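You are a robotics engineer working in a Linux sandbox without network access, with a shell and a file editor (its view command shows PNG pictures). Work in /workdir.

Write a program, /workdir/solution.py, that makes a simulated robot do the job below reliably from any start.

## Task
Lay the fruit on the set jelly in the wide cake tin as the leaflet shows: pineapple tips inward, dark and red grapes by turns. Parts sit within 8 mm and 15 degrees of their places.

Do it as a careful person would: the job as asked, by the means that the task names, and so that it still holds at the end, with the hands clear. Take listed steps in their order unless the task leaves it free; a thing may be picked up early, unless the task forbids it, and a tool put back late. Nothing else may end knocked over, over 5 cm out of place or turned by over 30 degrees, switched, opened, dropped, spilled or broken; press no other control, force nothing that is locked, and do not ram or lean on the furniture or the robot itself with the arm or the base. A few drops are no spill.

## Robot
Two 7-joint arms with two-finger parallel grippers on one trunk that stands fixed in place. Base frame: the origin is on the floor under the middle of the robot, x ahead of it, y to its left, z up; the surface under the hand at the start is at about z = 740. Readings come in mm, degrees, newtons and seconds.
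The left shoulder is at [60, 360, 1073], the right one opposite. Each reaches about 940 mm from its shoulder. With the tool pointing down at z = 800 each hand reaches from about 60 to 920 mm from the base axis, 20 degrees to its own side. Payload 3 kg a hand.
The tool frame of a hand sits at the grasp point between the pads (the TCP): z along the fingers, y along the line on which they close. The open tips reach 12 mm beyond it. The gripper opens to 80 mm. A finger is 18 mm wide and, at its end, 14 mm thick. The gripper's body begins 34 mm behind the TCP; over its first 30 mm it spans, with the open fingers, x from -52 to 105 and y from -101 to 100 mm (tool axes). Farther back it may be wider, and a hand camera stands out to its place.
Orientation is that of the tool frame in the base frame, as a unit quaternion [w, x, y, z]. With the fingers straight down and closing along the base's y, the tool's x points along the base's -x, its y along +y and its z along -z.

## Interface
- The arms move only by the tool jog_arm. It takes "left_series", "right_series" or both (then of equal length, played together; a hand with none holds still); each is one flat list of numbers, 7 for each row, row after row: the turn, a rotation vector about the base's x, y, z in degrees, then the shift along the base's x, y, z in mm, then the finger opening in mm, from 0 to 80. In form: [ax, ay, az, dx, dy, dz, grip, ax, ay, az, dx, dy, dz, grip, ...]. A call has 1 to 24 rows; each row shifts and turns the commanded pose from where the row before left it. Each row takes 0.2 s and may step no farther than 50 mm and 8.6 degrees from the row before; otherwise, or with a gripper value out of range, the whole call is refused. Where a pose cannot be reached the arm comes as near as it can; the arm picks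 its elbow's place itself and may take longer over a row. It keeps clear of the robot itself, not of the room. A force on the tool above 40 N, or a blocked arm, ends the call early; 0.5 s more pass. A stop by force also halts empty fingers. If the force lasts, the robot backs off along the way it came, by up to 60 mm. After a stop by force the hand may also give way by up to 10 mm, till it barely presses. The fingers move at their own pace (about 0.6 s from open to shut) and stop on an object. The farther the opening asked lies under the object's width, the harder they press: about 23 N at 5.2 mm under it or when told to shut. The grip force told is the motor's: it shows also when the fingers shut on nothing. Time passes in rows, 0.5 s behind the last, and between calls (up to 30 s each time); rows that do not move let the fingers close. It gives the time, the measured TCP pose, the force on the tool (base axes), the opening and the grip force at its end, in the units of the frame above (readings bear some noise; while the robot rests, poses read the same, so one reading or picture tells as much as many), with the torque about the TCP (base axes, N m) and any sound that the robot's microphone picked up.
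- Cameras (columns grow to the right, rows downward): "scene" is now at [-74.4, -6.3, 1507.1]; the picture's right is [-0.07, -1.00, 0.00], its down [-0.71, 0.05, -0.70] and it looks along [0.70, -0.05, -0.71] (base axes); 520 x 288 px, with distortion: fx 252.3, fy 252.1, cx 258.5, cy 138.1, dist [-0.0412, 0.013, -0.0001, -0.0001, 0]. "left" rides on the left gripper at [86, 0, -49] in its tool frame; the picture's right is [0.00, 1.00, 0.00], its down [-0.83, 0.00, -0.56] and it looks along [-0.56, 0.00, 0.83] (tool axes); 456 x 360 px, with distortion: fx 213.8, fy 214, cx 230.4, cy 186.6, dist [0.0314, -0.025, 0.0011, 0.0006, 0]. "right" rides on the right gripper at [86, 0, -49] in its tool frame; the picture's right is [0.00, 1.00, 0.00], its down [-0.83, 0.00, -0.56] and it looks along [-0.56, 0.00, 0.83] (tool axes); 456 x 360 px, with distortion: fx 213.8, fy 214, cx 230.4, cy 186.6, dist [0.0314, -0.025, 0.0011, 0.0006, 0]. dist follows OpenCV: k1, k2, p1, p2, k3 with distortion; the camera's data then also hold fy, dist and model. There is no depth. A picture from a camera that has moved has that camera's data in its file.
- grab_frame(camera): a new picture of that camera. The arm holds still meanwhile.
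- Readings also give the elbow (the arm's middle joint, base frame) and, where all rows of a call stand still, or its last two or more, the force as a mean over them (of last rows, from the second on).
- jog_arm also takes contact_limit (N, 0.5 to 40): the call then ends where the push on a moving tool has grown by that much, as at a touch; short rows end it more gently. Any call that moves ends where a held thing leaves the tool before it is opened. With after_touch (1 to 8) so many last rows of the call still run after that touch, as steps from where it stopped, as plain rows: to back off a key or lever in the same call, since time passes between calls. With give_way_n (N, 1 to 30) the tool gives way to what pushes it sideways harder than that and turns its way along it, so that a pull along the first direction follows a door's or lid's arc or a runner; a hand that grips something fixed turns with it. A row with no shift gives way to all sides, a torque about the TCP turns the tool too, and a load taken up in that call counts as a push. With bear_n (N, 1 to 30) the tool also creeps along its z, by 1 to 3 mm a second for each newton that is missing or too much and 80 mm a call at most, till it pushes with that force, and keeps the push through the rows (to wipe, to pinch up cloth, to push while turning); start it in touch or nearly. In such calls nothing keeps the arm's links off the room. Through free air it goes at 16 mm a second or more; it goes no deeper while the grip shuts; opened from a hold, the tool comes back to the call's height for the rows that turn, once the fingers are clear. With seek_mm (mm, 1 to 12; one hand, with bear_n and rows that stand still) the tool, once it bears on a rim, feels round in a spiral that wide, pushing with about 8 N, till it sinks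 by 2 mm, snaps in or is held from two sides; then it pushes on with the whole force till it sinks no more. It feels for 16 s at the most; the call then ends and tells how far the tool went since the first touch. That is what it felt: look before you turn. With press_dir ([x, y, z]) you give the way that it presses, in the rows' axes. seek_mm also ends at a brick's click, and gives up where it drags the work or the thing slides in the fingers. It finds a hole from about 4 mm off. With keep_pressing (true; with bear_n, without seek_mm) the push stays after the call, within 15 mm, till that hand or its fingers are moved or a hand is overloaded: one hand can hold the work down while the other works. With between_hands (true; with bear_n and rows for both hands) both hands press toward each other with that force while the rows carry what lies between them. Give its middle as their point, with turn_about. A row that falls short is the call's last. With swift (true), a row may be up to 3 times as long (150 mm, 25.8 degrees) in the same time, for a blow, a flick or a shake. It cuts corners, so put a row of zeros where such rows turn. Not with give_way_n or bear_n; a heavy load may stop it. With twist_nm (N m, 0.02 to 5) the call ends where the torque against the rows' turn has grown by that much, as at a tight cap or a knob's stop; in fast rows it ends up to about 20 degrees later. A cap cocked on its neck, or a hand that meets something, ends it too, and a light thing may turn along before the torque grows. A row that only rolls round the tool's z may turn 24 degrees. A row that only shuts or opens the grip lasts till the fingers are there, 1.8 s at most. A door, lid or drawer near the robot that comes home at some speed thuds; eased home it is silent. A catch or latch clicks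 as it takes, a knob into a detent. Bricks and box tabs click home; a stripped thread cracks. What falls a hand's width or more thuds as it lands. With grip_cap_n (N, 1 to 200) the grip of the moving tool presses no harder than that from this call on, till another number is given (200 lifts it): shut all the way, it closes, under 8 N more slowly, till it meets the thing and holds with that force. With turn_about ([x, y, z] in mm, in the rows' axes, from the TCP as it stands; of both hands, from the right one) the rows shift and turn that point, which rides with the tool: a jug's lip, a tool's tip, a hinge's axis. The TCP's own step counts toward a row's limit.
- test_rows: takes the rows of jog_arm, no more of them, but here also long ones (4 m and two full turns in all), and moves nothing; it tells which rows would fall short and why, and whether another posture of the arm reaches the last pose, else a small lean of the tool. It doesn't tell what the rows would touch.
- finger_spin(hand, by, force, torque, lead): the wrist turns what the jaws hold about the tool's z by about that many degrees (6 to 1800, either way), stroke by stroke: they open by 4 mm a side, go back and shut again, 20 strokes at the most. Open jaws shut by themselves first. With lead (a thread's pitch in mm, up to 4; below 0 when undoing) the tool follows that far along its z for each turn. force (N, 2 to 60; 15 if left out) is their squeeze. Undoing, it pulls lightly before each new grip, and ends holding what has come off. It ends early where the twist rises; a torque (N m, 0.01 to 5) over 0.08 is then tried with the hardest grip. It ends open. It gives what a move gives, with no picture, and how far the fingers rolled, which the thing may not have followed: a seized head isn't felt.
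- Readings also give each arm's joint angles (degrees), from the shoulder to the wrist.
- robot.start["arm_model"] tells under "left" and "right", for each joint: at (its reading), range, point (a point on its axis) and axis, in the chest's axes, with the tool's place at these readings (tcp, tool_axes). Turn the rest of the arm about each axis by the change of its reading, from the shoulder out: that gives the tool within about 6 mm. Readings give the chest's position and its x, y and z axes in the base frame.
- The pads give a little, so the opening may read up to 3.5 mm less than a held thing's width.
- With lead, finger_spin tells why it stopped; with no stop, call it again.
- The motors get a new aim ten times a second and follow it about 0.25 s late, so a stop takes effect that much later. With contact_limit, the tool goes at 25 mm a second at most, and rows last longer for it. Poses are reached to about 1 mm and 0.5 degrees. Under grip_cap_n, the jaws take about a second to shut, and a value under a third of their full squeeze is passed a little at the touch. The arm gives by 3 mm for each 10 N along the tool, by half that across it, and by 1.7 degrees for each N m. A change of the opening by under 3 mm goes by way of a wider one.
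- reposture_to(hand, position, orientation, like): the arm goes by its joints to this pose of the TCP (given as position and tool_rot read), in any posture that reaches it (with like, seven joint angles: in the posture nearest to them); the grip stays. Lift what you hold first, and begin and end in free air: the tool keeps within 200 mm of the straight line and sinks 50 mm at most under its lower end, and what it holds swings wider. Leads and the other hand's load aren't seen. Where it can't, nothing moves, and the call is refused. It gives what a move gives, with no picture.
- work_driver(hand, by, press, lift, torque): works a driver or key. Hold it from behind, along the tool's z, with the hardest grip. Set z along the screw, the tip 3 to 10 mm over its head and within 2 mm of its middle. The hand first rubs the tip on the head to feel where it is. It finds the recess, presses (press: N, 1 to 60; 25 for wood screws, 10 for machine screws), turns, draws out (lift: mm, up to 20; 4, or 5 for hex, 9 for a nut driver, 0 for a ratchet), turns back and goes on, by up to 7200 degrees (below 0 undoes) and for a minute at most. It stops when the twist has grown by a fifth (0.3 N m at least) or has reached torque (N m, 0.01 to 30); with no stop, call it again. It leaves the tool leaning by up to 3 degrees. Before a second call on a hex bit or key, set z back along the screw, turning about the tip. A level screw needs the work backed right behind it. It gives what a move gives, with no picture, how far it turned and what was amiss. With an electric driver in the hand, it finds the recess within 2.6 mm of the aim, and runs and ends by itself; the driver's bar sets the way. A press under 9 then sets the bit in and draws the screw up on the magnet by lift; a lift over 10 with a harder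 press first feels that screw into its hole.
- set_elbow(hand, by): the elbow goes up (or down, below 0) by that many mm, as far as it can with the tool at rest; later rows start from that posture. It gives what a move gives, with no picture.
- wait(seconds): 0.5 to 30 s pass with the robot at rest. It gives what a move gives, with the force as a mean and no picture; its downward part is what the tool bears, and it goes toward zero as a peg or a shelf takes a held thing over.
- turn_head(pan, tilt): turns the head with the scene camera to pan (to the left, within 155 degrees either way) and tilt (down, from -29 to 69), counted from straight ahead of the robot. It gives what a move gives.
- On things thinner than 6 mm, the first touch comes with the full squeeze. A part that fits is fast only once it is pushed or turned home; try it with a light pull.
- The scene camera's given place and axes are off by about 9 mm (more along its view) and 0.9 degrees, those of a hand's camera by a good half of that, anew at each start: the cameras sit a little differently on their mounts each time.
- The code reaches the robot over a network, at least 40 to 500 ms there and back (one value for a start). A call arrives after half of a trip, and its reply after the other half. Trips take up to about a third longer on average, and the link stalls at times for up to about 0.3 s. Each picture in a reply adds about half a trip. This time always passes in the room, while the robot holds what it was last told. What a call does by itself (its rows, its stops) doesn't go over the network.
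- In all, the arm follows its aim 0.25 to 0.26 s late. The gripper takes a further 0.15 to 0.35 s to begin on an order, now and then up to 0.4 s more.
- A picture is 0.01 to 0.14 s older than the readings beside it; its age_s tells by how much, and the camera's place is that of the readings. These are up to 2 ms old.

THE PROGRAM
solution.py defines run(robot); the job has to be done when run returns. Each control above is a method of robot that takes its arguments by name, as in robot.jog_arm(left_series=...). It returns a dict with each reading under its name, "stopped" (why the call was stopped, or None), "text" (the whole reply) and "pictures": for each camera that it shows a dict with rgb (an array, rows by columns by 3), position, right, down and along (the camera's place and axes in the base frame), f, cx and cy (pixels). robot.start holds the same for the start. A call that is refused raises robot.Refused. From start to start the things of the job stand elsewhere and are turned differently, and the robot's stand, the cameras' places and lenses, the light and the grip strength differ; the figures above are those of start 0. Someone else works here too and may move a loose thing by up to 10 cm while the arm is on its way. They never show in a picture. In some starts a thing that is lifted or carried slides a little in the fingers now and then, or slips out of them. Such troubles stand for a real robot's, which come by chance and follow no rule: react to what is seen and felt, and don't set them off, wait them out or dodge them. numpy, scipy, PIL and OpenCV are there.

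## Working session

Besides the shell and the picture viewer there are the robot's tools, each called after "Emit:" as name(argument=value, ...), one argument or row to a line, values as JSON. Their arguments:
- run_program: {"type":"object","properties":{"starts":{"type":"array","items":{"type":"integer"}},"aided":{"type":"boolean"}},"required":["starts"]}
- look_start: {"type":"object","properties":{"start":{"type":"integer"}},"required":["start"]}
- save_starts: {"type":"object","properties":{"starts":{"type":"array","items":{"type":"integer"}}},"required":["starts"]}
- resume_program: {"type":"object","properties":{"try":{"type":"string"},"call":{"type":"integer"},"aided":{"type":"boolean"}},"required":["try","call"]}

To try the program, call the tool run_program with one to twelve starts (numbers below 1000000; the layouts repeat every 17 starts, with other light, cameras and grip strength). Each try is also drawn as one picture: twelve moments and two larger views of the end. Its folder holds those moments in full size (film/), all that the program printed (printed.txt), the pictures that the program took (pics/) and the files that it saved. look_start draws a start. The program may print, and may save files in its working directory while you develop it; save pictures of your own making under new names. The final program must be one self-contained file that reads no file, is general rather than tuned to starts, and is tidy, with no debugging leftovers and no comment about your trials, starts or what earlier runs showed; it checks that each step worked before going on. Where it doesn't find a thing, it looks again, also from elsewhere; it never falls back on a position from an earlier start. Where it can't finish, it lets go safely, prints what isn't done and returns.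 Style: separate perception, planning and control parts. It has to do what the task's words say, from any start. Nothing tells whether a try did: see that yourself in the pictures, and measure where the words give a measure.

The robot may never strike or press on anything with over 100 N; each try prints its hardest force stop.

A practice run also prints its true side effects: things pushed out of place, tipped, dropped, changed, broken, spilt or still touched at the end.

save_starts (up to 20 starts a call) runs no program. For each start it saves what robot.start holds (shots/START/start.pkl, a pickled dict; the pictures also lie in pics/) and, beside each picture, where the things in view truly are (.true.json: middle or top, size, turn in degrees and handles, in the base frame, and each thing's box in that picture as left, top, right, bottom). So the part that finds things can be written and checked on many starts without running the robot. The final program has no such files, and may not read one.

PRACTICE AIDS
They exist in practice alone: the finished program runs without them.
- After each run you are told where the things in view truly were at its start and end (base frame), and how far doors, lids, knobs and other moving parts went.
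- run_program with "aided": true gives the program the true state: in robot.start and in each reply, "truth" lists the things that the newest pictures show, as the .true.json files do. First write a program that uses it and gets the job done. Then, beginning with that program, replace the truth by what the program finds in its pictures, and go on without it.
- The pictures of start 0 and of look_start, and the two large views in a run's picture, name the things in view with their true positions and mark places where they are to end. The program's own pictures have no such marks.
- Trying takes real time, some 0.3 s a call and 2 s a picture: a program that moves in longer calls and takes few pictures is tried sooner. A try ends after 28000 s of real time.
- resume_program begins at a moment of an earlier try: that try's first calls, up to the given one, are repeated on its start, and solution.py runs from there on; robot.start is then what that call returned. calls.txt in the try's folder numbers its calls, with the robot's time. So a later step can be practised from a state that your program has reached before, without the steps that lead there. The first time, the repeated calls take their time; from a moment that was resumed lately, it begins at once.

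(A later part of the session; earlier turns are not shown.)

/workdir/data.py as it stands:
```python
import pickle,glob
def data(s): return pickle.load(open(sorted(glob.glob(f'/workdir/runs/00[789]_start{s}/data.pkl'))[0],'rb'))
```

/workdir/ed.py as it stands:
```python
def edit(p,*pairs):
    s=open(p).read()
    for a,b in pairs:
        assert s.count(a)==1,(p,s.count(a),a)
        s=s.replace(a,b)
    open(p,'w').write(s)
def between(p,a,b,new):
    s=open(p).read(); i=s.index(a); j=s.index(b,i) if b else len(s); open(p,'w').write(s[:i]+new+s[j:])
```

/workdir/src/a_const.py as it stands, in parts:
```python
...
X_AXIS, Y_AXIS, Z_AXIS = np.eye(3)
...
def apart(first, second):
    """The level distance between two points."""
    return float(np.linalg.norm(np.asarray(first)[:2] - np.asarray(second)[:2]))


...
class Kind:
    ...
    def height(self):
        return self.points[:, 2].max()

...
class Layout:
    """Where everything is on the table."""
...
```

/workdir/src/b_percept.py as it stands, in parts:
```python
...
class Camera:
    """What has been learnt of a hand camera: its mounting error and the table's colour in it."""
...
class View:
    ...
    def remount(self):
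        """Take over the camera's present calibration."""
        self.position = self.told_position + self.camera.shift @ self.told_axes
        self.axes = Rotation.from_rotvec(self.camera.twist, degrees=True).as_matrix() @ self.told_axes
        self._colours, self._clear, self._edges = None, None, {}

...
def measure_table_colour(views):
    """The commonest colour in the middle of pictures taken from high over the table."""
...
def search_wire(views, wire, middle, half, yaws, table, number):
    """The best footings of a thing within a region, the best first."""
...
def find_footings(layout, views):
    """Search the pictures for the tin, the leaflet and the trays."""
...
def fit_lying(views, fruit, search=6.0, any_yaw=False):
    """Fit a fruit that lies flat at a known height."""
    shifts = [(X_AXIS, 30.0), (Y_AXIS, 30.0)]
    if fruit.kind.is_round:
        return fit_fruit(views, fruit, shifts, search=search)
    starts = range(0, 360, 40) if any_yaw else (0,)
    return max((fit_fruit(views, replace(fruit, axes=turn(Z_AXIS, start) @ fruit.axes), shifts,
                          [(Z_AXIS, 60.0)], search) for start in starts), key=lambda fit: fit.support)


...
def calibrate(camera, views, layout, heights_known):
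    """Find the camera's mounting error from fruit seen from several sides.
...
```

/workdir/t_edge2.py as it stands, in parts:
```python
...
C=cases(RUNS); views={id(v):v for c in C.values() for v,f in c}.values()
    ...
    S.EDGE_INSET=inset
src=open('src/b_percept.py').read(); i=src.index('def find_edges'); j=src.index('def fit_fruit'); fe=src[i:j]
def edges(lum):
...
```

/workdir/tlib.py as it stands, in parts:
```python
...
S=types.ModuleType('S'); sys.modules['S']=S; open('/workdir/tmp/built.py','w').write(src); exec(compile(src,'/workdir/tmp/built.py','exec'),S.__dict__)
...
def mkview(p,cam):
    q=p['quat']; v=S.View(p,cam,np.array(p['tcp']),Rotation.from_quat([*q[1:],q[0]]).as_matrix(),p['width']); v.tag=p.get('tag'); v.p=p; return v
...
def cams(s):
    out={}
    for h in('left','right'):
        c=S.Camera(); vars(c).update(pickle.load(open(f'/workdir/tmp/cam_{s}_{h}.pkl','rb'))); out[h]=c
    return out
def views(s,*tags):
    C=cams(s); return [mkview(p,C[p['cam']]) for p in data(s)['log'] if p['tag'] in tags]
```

View /workdir/tmp/a.png

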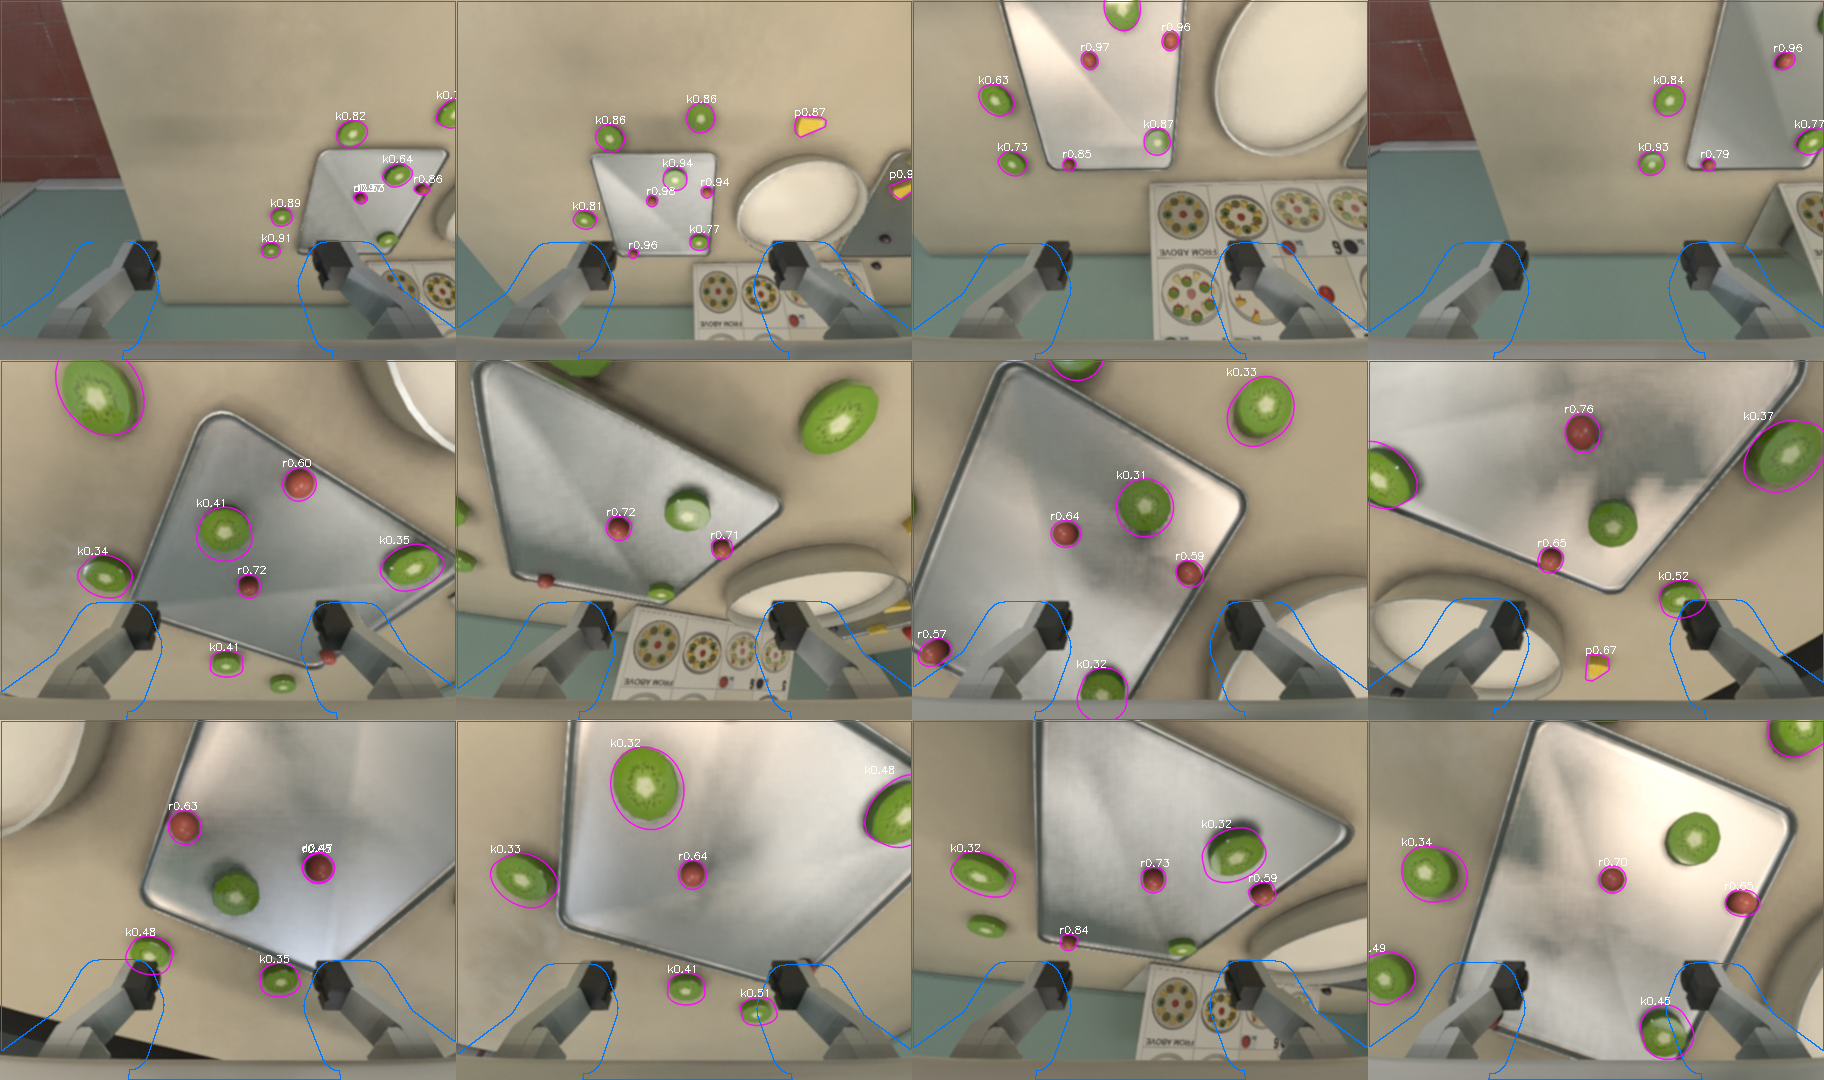

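```bash
cd /workdir; python3 - <<'E'
from ed import *
edit('src/b_percept.py',('''    """Fit a fruit that lies flat at a known height."""
    shifts = [(X_AXIS, 30.0), (Y_AXIS, 30.0)]
''','''    """Fit a fruit that lies flat; its height is known once the camera's mounting is."""
    shifts = [(X_AXIS, 30.0), (Y_AXIS, 30.0)] + ([] if views[0].camera.calibrated else [(Z_AXIS, 12.0)])
'''))
E
cat > t_stress.py <<'E'
from tlib import *
import time
for s in map(int,sys.argv[1:]):
    rng=np.random.default_rng(s); t0=time.time(); D=data(s); true=cams(s); C={h:S.Camera() for h in true}
    V={h:[mkview(p,true[h]) for p in D['log'] if p['cam']==h and p['tag'] in('survey','calib')] for h in C}; E={}
    for h in C:
        sh=np.r_[rng.normal(0,5,2),rng.choice([-1,1])*rng.uniform(12,24)]; tw=rng.normal(0,.8,3); E[h]=sh
        for v in V[h]:
            v.told_axes=Rotation.from_rotvec(-tw,degrees=True).as_matrix()@v.axes; v.told_position=v.position-sh@v.told_axes; v.camera=C[h]; v.remount()
        C[h].table_colour=S.measure_table_colour(V[h][:4])
    L=S.Layout(); hi=V['left'][:4]+V['right'][:4]; T={t['name'][:4]:np.array(t['centre'][:2]) for t in D['truth']}
    out=[]
    for name,wire,mid,half,n in (('wide',S.TIN_WIRE,(620,0),(300,600),2),('cake',S.LEAFLET_WIRE,(900,0),(250,600),4)):
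        F=S.search_wire(hi,wire,mid,half,(0.,),740.,n); out.append([(round(f.support,2),round(S.apart(f.middle,T[name]))) for f in F[:3]])
    S.find_footings(L,hi)
    r=[S.calibrate(C[h],V[h],L,False) for h in C]
    print(s,*out,len(L.trays),[x and round(x,1) for x in r],[(C[h].shift-E[h]).round(1).tolist() for h in C],'t%.0f'%(time.time()-t0),flush=True)
E
export OMP_NUM_THREADS=1; (python3 t_stress.py 1 2 3 4 6 7 8 > tmp/s1.txt 2>&1 &  python3 t_stress.py 9 10 11 12 13 14 15 16 > tmp/s2.txt 2>&1; wait); cat tmp/s1.txt tmp/s2.txt
```

```text
1 [(0.15, 9), (0.13, 12)] [(0.2, 16), (0.14, 110), (0.12, 487)] 2 [-0.2, 0.0] [[0.2, -0.8, -0.1], [-0.1, -0.1, 0.1]] t17
2 [(0.17, 12), (0.17, 12)] [(0.21, 593), (0.2, 610), (0.2, 521)] 2 [-0.5, 0.3] [[0.0, -0.2, -0.0], [0.0, 0.0, -0.2]] t19
3 [(0.15, 19), (0.13, 12)] [(0.2, 19), (0.15, 521), (0.15, 609)] 2 [None, -0.1] [[-10.2, 12.8, 19.0], [-0.0, 0.0, -0.4]] t14
4 [(0.16, 9), (0.16, 9)] [(0.18, 667), (0.18, 662), (0.17, 493)] 2 [-0.6, -0.2] [[0.0, -0.2, -0.0], [-0.1, 0.0, -0.1]] t17
6 [(0.16, 17), (0.16, 17)] [(0.19, 16), (0.13, 124), (0.13, 223)] 2 [-0.8, 0.3] [[0.2, -0.2, 0.1], [-0.0, 0.1, -0.3]] t18
7 [(0.17, 9), (0.16, 13)] [(0.19, 418), (0.18, 597), (0.17, 601)] 2 [0.3, 0.1] [[0.2, -0.0, -0.2], [0.1, -0.2, -0.0]] t19
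8 [(0.17, 24), (0.15, 16)] [(0.24, 377), (0.19, 275), (0.17, 33)] 2 [None, -0.4] [[8.7, 6.7, 21.5], [0.0, -0.2, -0.0]] t14
9 [(0.18, 8), (0.15, 20)] [(0.27, 479), (0.22, 275), (0.19, 349)] 0 [None, 3.8] [[4.0, -1.2, 21.3], [-0.1, -0.3, 0.2]] t13
10 [(0.19, 3), (0.18, 2)] [(0.21, 399), (0.18, 7), (0.17, 483)] 2 [-1.1, -0.4] [[-0.0, -0.0, -0.2], [0.0, 0.1, -0.3]] t17
11 [(0.16, 15), (0.16, 15)] [(0.2, 14), (0.13, 115), (0.13, 522)] 2 [-1.6, -0.2] [[0.1, -0.5, 0.3], [-0.1, 0.3, -0.4]] t17
12 [(0.16, 16), (0.16, 16)] [(0.16, 27), (0.14, 439), (0.12, 212)] 2 [-0.3, 0.3] [[0.1, -0.3, 0.5], [0.0, 0.0, -0.1]] t18
13 [(0.14, 4), (0.14, 4)] [(0.19, 8), (0.16, 120), (0.16, 5)] 2 [-0.2, 0.7] [[0.1, -0.3, 0.3], [-0.0, -0.2, 0.0]] t17
14 [(0.15, 23), (0.14, 20)] [(0.18, 21), (0.13, 542), (0.13, 490)] 2 [-1.7, None] [[-0.0, -0.7, 0.4], [-6.4, 15.0, 0.9]] t18
15 [(0.18, 8), (0.18, 8)] [(0.2, 550), (0.19, 580), (0.18, 18)] 2 [-0.1, -0.3] [[-0.1, 0.0, -0.3], [-0.0, -0.1, -0.1]] t17
16 [(0.2, 19), (0.14, 41)] [(0.28, 604), (0.28, 601), (0.27, 16)] 2 [0.0, None] [[-0.0, -0.5, 0.3], [1.8, 7.1, 20.3]] t15
```

```bash
cd /workdir && wc -l src/*.py && cat src/a_const.py
```

```text
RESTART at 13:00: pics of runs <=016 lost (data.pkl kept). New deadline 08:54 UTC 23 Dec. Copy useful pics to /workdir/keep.
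Exp 016: grape stable at tilt 100,135,162,180; strawberry on side 107; wedge on end/side 90. Grip lean -28 -> release +50 (78 deg) rights strawberry, wedge; grape needs 2+ steps. Grape dropped on flat table stays upright 9/9.
Design: single view = glance (confirm/refine only); study(point) = 3 views + multi-view review (6-DOF), strays first, clear-the-way fallback.
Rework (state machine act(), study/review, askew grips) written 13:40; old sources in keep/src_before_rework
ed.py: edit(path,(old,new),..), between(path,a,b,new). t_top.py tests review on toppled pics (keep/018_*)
  229 src/a_const.py
  648 src/b_percept.py
  502 src/c_plan.py
  106 src/d_ctrl.py
  366 src/e_job.py
  118 src/z_debug.py
 1969 total
"""Lay the fruit on the set jelly in the cake tin, as the leaflet shows.

The file has four parts: perception (pictures to places), planning (reach,
clearance, grips and routes), control (arm moves) and the job that ties them
together.  Lengths are in mm and angles in degrees, in the robot's base frame.
"""
import heapq
from contextlib import suppress
from dataclasses import dataclass, field, replace
from functools import cached_property, lru_cache, partial
from itertools import chain, count, islice, product

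import cv2
import numpy as np
from scipy.optimize import least_squares
from scipy.spatial.transform import Rotation

# =============================================================================
# The things of the job
# =============================================================================

X_AXIS, Y_AXIS, Z_AXIS = np.eye(3)


def turn(axis, degrees):
    """The matrix that turns about an axis."""
    return cv2.Rodrigues(np.radians(degrees) * np.asarray(axis, float))[0]


def heading(degrees):
    """The level unit vector (or vectors) with that bearing from the x axis."""
    angle = np.radians(degrees)
    return np.stack([np.cos(angle), np.sin(angle)], axis=-1)


def bearing(vector):
    return np.degrees(np.arctan2(vector[..., 1], vector[..., 0]))


def wrap(degrees):
    return (degrees + 180.0) % 360.0 - 180.0


def apart(first, second):
    """The level distance between two points."""
    return float(np.linalg.norm(np.asarray(first)[:2] - np.asarray(second)[:2]))


def lathe(profile):
    """Points on a round body, given as (height, radius) pairs."""
    ring = heading(np.arange(0, 360, 15))
    return np.vstack([np.c_[ring * radius, np.full(len(ring), z)] for z, radius in profile])


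def prism(outline, height):
    return np.array([(x, y, z) for z in (0.0, height) for x, y in outline])


@dataclass(frozen=True, eq=False)
class Kind:
    """A kind of fruit: a convex body that stands on z = 0, centred on its z axis.
    A slice is the same either way up."""
    name: str
    colour: str
    points: np.ndarray
    is_round: bool = True
    is_slice: bool = False

    @property
    def height(self):
        return self.points[:, 2].max()

    @property
    def radius(self):
        return np.linalg.norm(self.points[:, :2], axis=1).max()


# A wedge has its tip towards its own -x.
WEDGE_OUTLINE = np.array([(-19, -4.8), (15.5, -14.5), (18.1, -7.5), (19, 0),
                          (18.1, 7.5), (15.5, 14.5), (-19, 4.8)])
GRAPE_PROFILE = [(0, 10.2), (3, 10.4), (6, 10.3), (9, 9.7), (12, 8.1), (14.5, 5.2), (16, 1.5)]
STRAWBERRY = Kind("strawberry", "red", lathe([(0, 14.0), (4, 16.4), (9, 17.6), (14, 17.3), (20, 15.8),
                                              (26, 13.2), (32, 9.3), (36, 5.5), (38, 2.5)]))
PINEAPPLE = Kind("pineapple wedge", "yellow", prism(WEDGE_OUTLINE, 15.0), is_round=False, is_slice=True)
KIWI = Kind("kiwi round", "green", lathe([(0, 20.7), (12, 20.7)]), is_slice=True)
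DARK_GRAPE = Kind("dark grape half", "dark", lathe(GRAPE_PROFILE))
RED_GRAPE = Kind("red grape half", "red", lathe(GRAPE_PROFILE))

# The leaflet's steps in their order: the fruit, its distance from the tin's
# middle, and its bearings counted from the right of the view "from above".
LEAFLET_STEPS = [
    (STRAWBERRY, 0.0, (0,)),
    (PINEAPPLE, 75.0, (30, 90, 150, 210, 270, 330)),
    (KIWI, 72.0, (0, 60, 120, 180, 240, 300)),
    (DARK_GRAPE, 72.0, (0, 120, 240)),
    (RED_GRAPE, 72.0, (60, 180, 300)),
]
KINDS = [kind for kind, _, _ in LEAFLET_STEPS]
NEEDED = {kind: len(bearings) for kind, _, bearings in LEAFLET_STEPS}
GRAPES = (DARK_GRAPE, RED_GRAPE)          # they lie on the kiwi rounds
ALLOWED_SHIFT, ALLOWED_TURN = 8.0, 15.0

NOMINAL_TABLE = 740.0
TIN_OUTER, TIN_INNER, TIN_HEIGHT = 117.5, 114.5, 38.0
JELLY_RADIUS, JELLY_HEIGHT = 111.0, 16.0
TRAY_HALF = np.array([140.0, 115.0])
TRAY_CORNER, TRAY_RIM_WIDTH, TRAY_HEIGHT, TRAY_FLOOR = 20.0, 7.0, 11.0, 4.0
LEAFLET_HALF = np.array([96.5, 210.0])    # it stands like a tent and faces its own -x
LEAFLET_HEIGHT, LEAFLET_RIDGE = 265.0, 47.0

FINGER_TIP, FINGER_HALF_WIDTH, PAD_THICKNESS, FULL_OPENING = 12.5, 9.0, 14.5, 80.0


@dataclass(eq=False)
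class Fruit:
    """A piece of fruit: the middle of its body and its axes, with how well the pictures bore
    them out, how many pixels they had to the mm, and whether they were from several sides."""
    kind: Kind
    middle: np.ndarray
    axes: np.ndarray = field(default_factory=lambda: np.eye(3))
    support: float = 0.0
    sharpness: float = 0.0
    is_studied: bool = False

    @property
    def yaw(self):
        return float(bearing(self.axes[:, 0]))

    @property
    def tilt(self):
        return float(np.degrees(np.arccos(np.clip(self.axes[2, 2], -1, 1))))

    @property
    def points(self):
        return (self.kind.points - Z_AXIS * self.kind.height / 2) @ self.axes.T + self.middle

    @property
    def foot(self):
        return self.points[:, 2].min()

    @property
    def top(self):
        return self.points[:, 2].max()


@dataclass
class Footing:
    """Where the tin, a tray or the leaflet stands, and how well the pictures bore that out."""
    middle: np.ndarray
    yaw: float = 0.0
    support: float = 0.0

    def local(self, points):
        return (np.asarray(points)[..., :2] - self.middle) @ turn(Z_AXIS, self.yaw)[:2, :2]


@dataclass
class Layout:
    """Where everything is on the table."""
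    table: float = NOMINAL_TABLE
    tin: Footing = None
    leaflet: Footing = None
    trays: list = field(default_factory=list)
    fruit: list = field(default_factory=list)
    pattern_angle: float = -90.0          # the leaflet's right is the robot's right
    work_area: np.ndarray = None          # the outline round all that lay on the table at first

    def mark_work_area(self):
        things = [thing.middle[:2] for thing in (self.tin, *self.trays, *self.fruit)]
        self.work_area = cv2.convexHull(np.array(things + [self.tin.middle - (TIN_OUTER + 60, 0)], np.float32))

    def beyond_work_area(self, point):
        return -cv2.pointPolygonTest(self.work_area, (float(point[0]), float(point[1])), True)

    def in_tin(self, point):
        return self.tin is not None and apart(point, self.tin.middle) < JELLY_RADIUS

    def floor_at(self, point, kind=None):
        """The height on which a fruit of this kind would lie there."""
        if kind in GRAPES:
            for kiwi in self.fruit:
                if kiwi.kind is KIWI and apart(kiwi.middle, point) < KIWI.radius - 3:
                    return kiwi.top
        if self.in_tin(point):
            return self.table + JELLY_HEIGHT
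        on_tray = any((np.abs(tray.local(point)) < TRAY_HALF - 2).all() for tray in self.trays)
        return self.table + TRAY_FLOOR * on_tray

    def lies_flat(self, fruit):
        return bool(fruit.tilt < 1 and abs(fruit.foot - self.floor_at(fruit.middle, fruit.kind)) < TRAY_FLOOR + 1)

    def lacks(self, kind):
        return sum(fruit.kind is kind for fruit in self.fruit) < NEEDED[kind]

    def besides(self, fruit):
        return [other for other in self.fruit if other is not fruit]

    def distance(self, points, fruit=()):
        """How far points are from the tin's wall, the trays' rims, the leaflet and these fruit.

        Heights are known better than places, so room overhead counts threefold; the leaflet
        is given a wide berth, so room beside it counts half.
        """
        level, height = points[..., :2], points[..., 2] - self.table
        gaps = [np.full(height.shape, 500.0)]
        if self.tin is not None:
            radius = np.linalg.norm(level - self.tin.middle, axis=-1)
            inner = np.interp(height, (JELLY_HEIGHT, TIN_HEIGHT), (JELLY_RADIUS, TIN_INNER))
            gaps.append(np.maximum(np.maximum(inner - radius, radius - TIN_OUTER), 3 * (height - TIN_HEIGHT)))
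        for tray in self.trays:
            beyond = np.abs(tray.local(points)) - TRAY_HALF + TRAY_CORNER
            edge = np.linalg.norm(np.maximum(beyond, 0), axis=-1) + np.minimum(beyond.max(axis=-1), 0) - TRAY_CORNER
            gaps.append(np.maximum(np.maximum(edge, -edge - TRAY_RIM_WIDTH), 3 * (height - TRAY_HEIGHT)))
        if self.leaflet is not None:
            deep, wide = np.moveaxis(self.leaflet.local(points), -1, 0)
            faces = [(LEAFLET_HEIGHT * (along - LEAFLET_HALF[0]) + run * height) / np.hypot(run, LEAFLET_HEIGHT)
                     for along, run in ((-deep, LEAFLET_HALF[0] + LEAFLET_RIDGE), (deep, LEAFLET_HALF[0] - LEAFLET_RIDGE))]
            gaps.append(np.maximum.reduce([*faces, np.abs(wide) - LEAFLET_HALF[1], height - LEAFLET_HEIGHT]) / 2)
        nearest = np.minimum.reduce(gaps)
        directions = heading(np.arange(0, 360, 15)).T
        for piece in fruit:
            body = piece.points
            over = 3 * (points[..., 2] - body[:, 2].max())
            low = over < nearest
            aside = (level[low] @ directions - (body[:, :2] @ directions).max(axis=0)).max(axis=-1)
            nearest[low] = np.minimum(nearest[low], np.maximum(aside, over[low]))
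        return nearest
```

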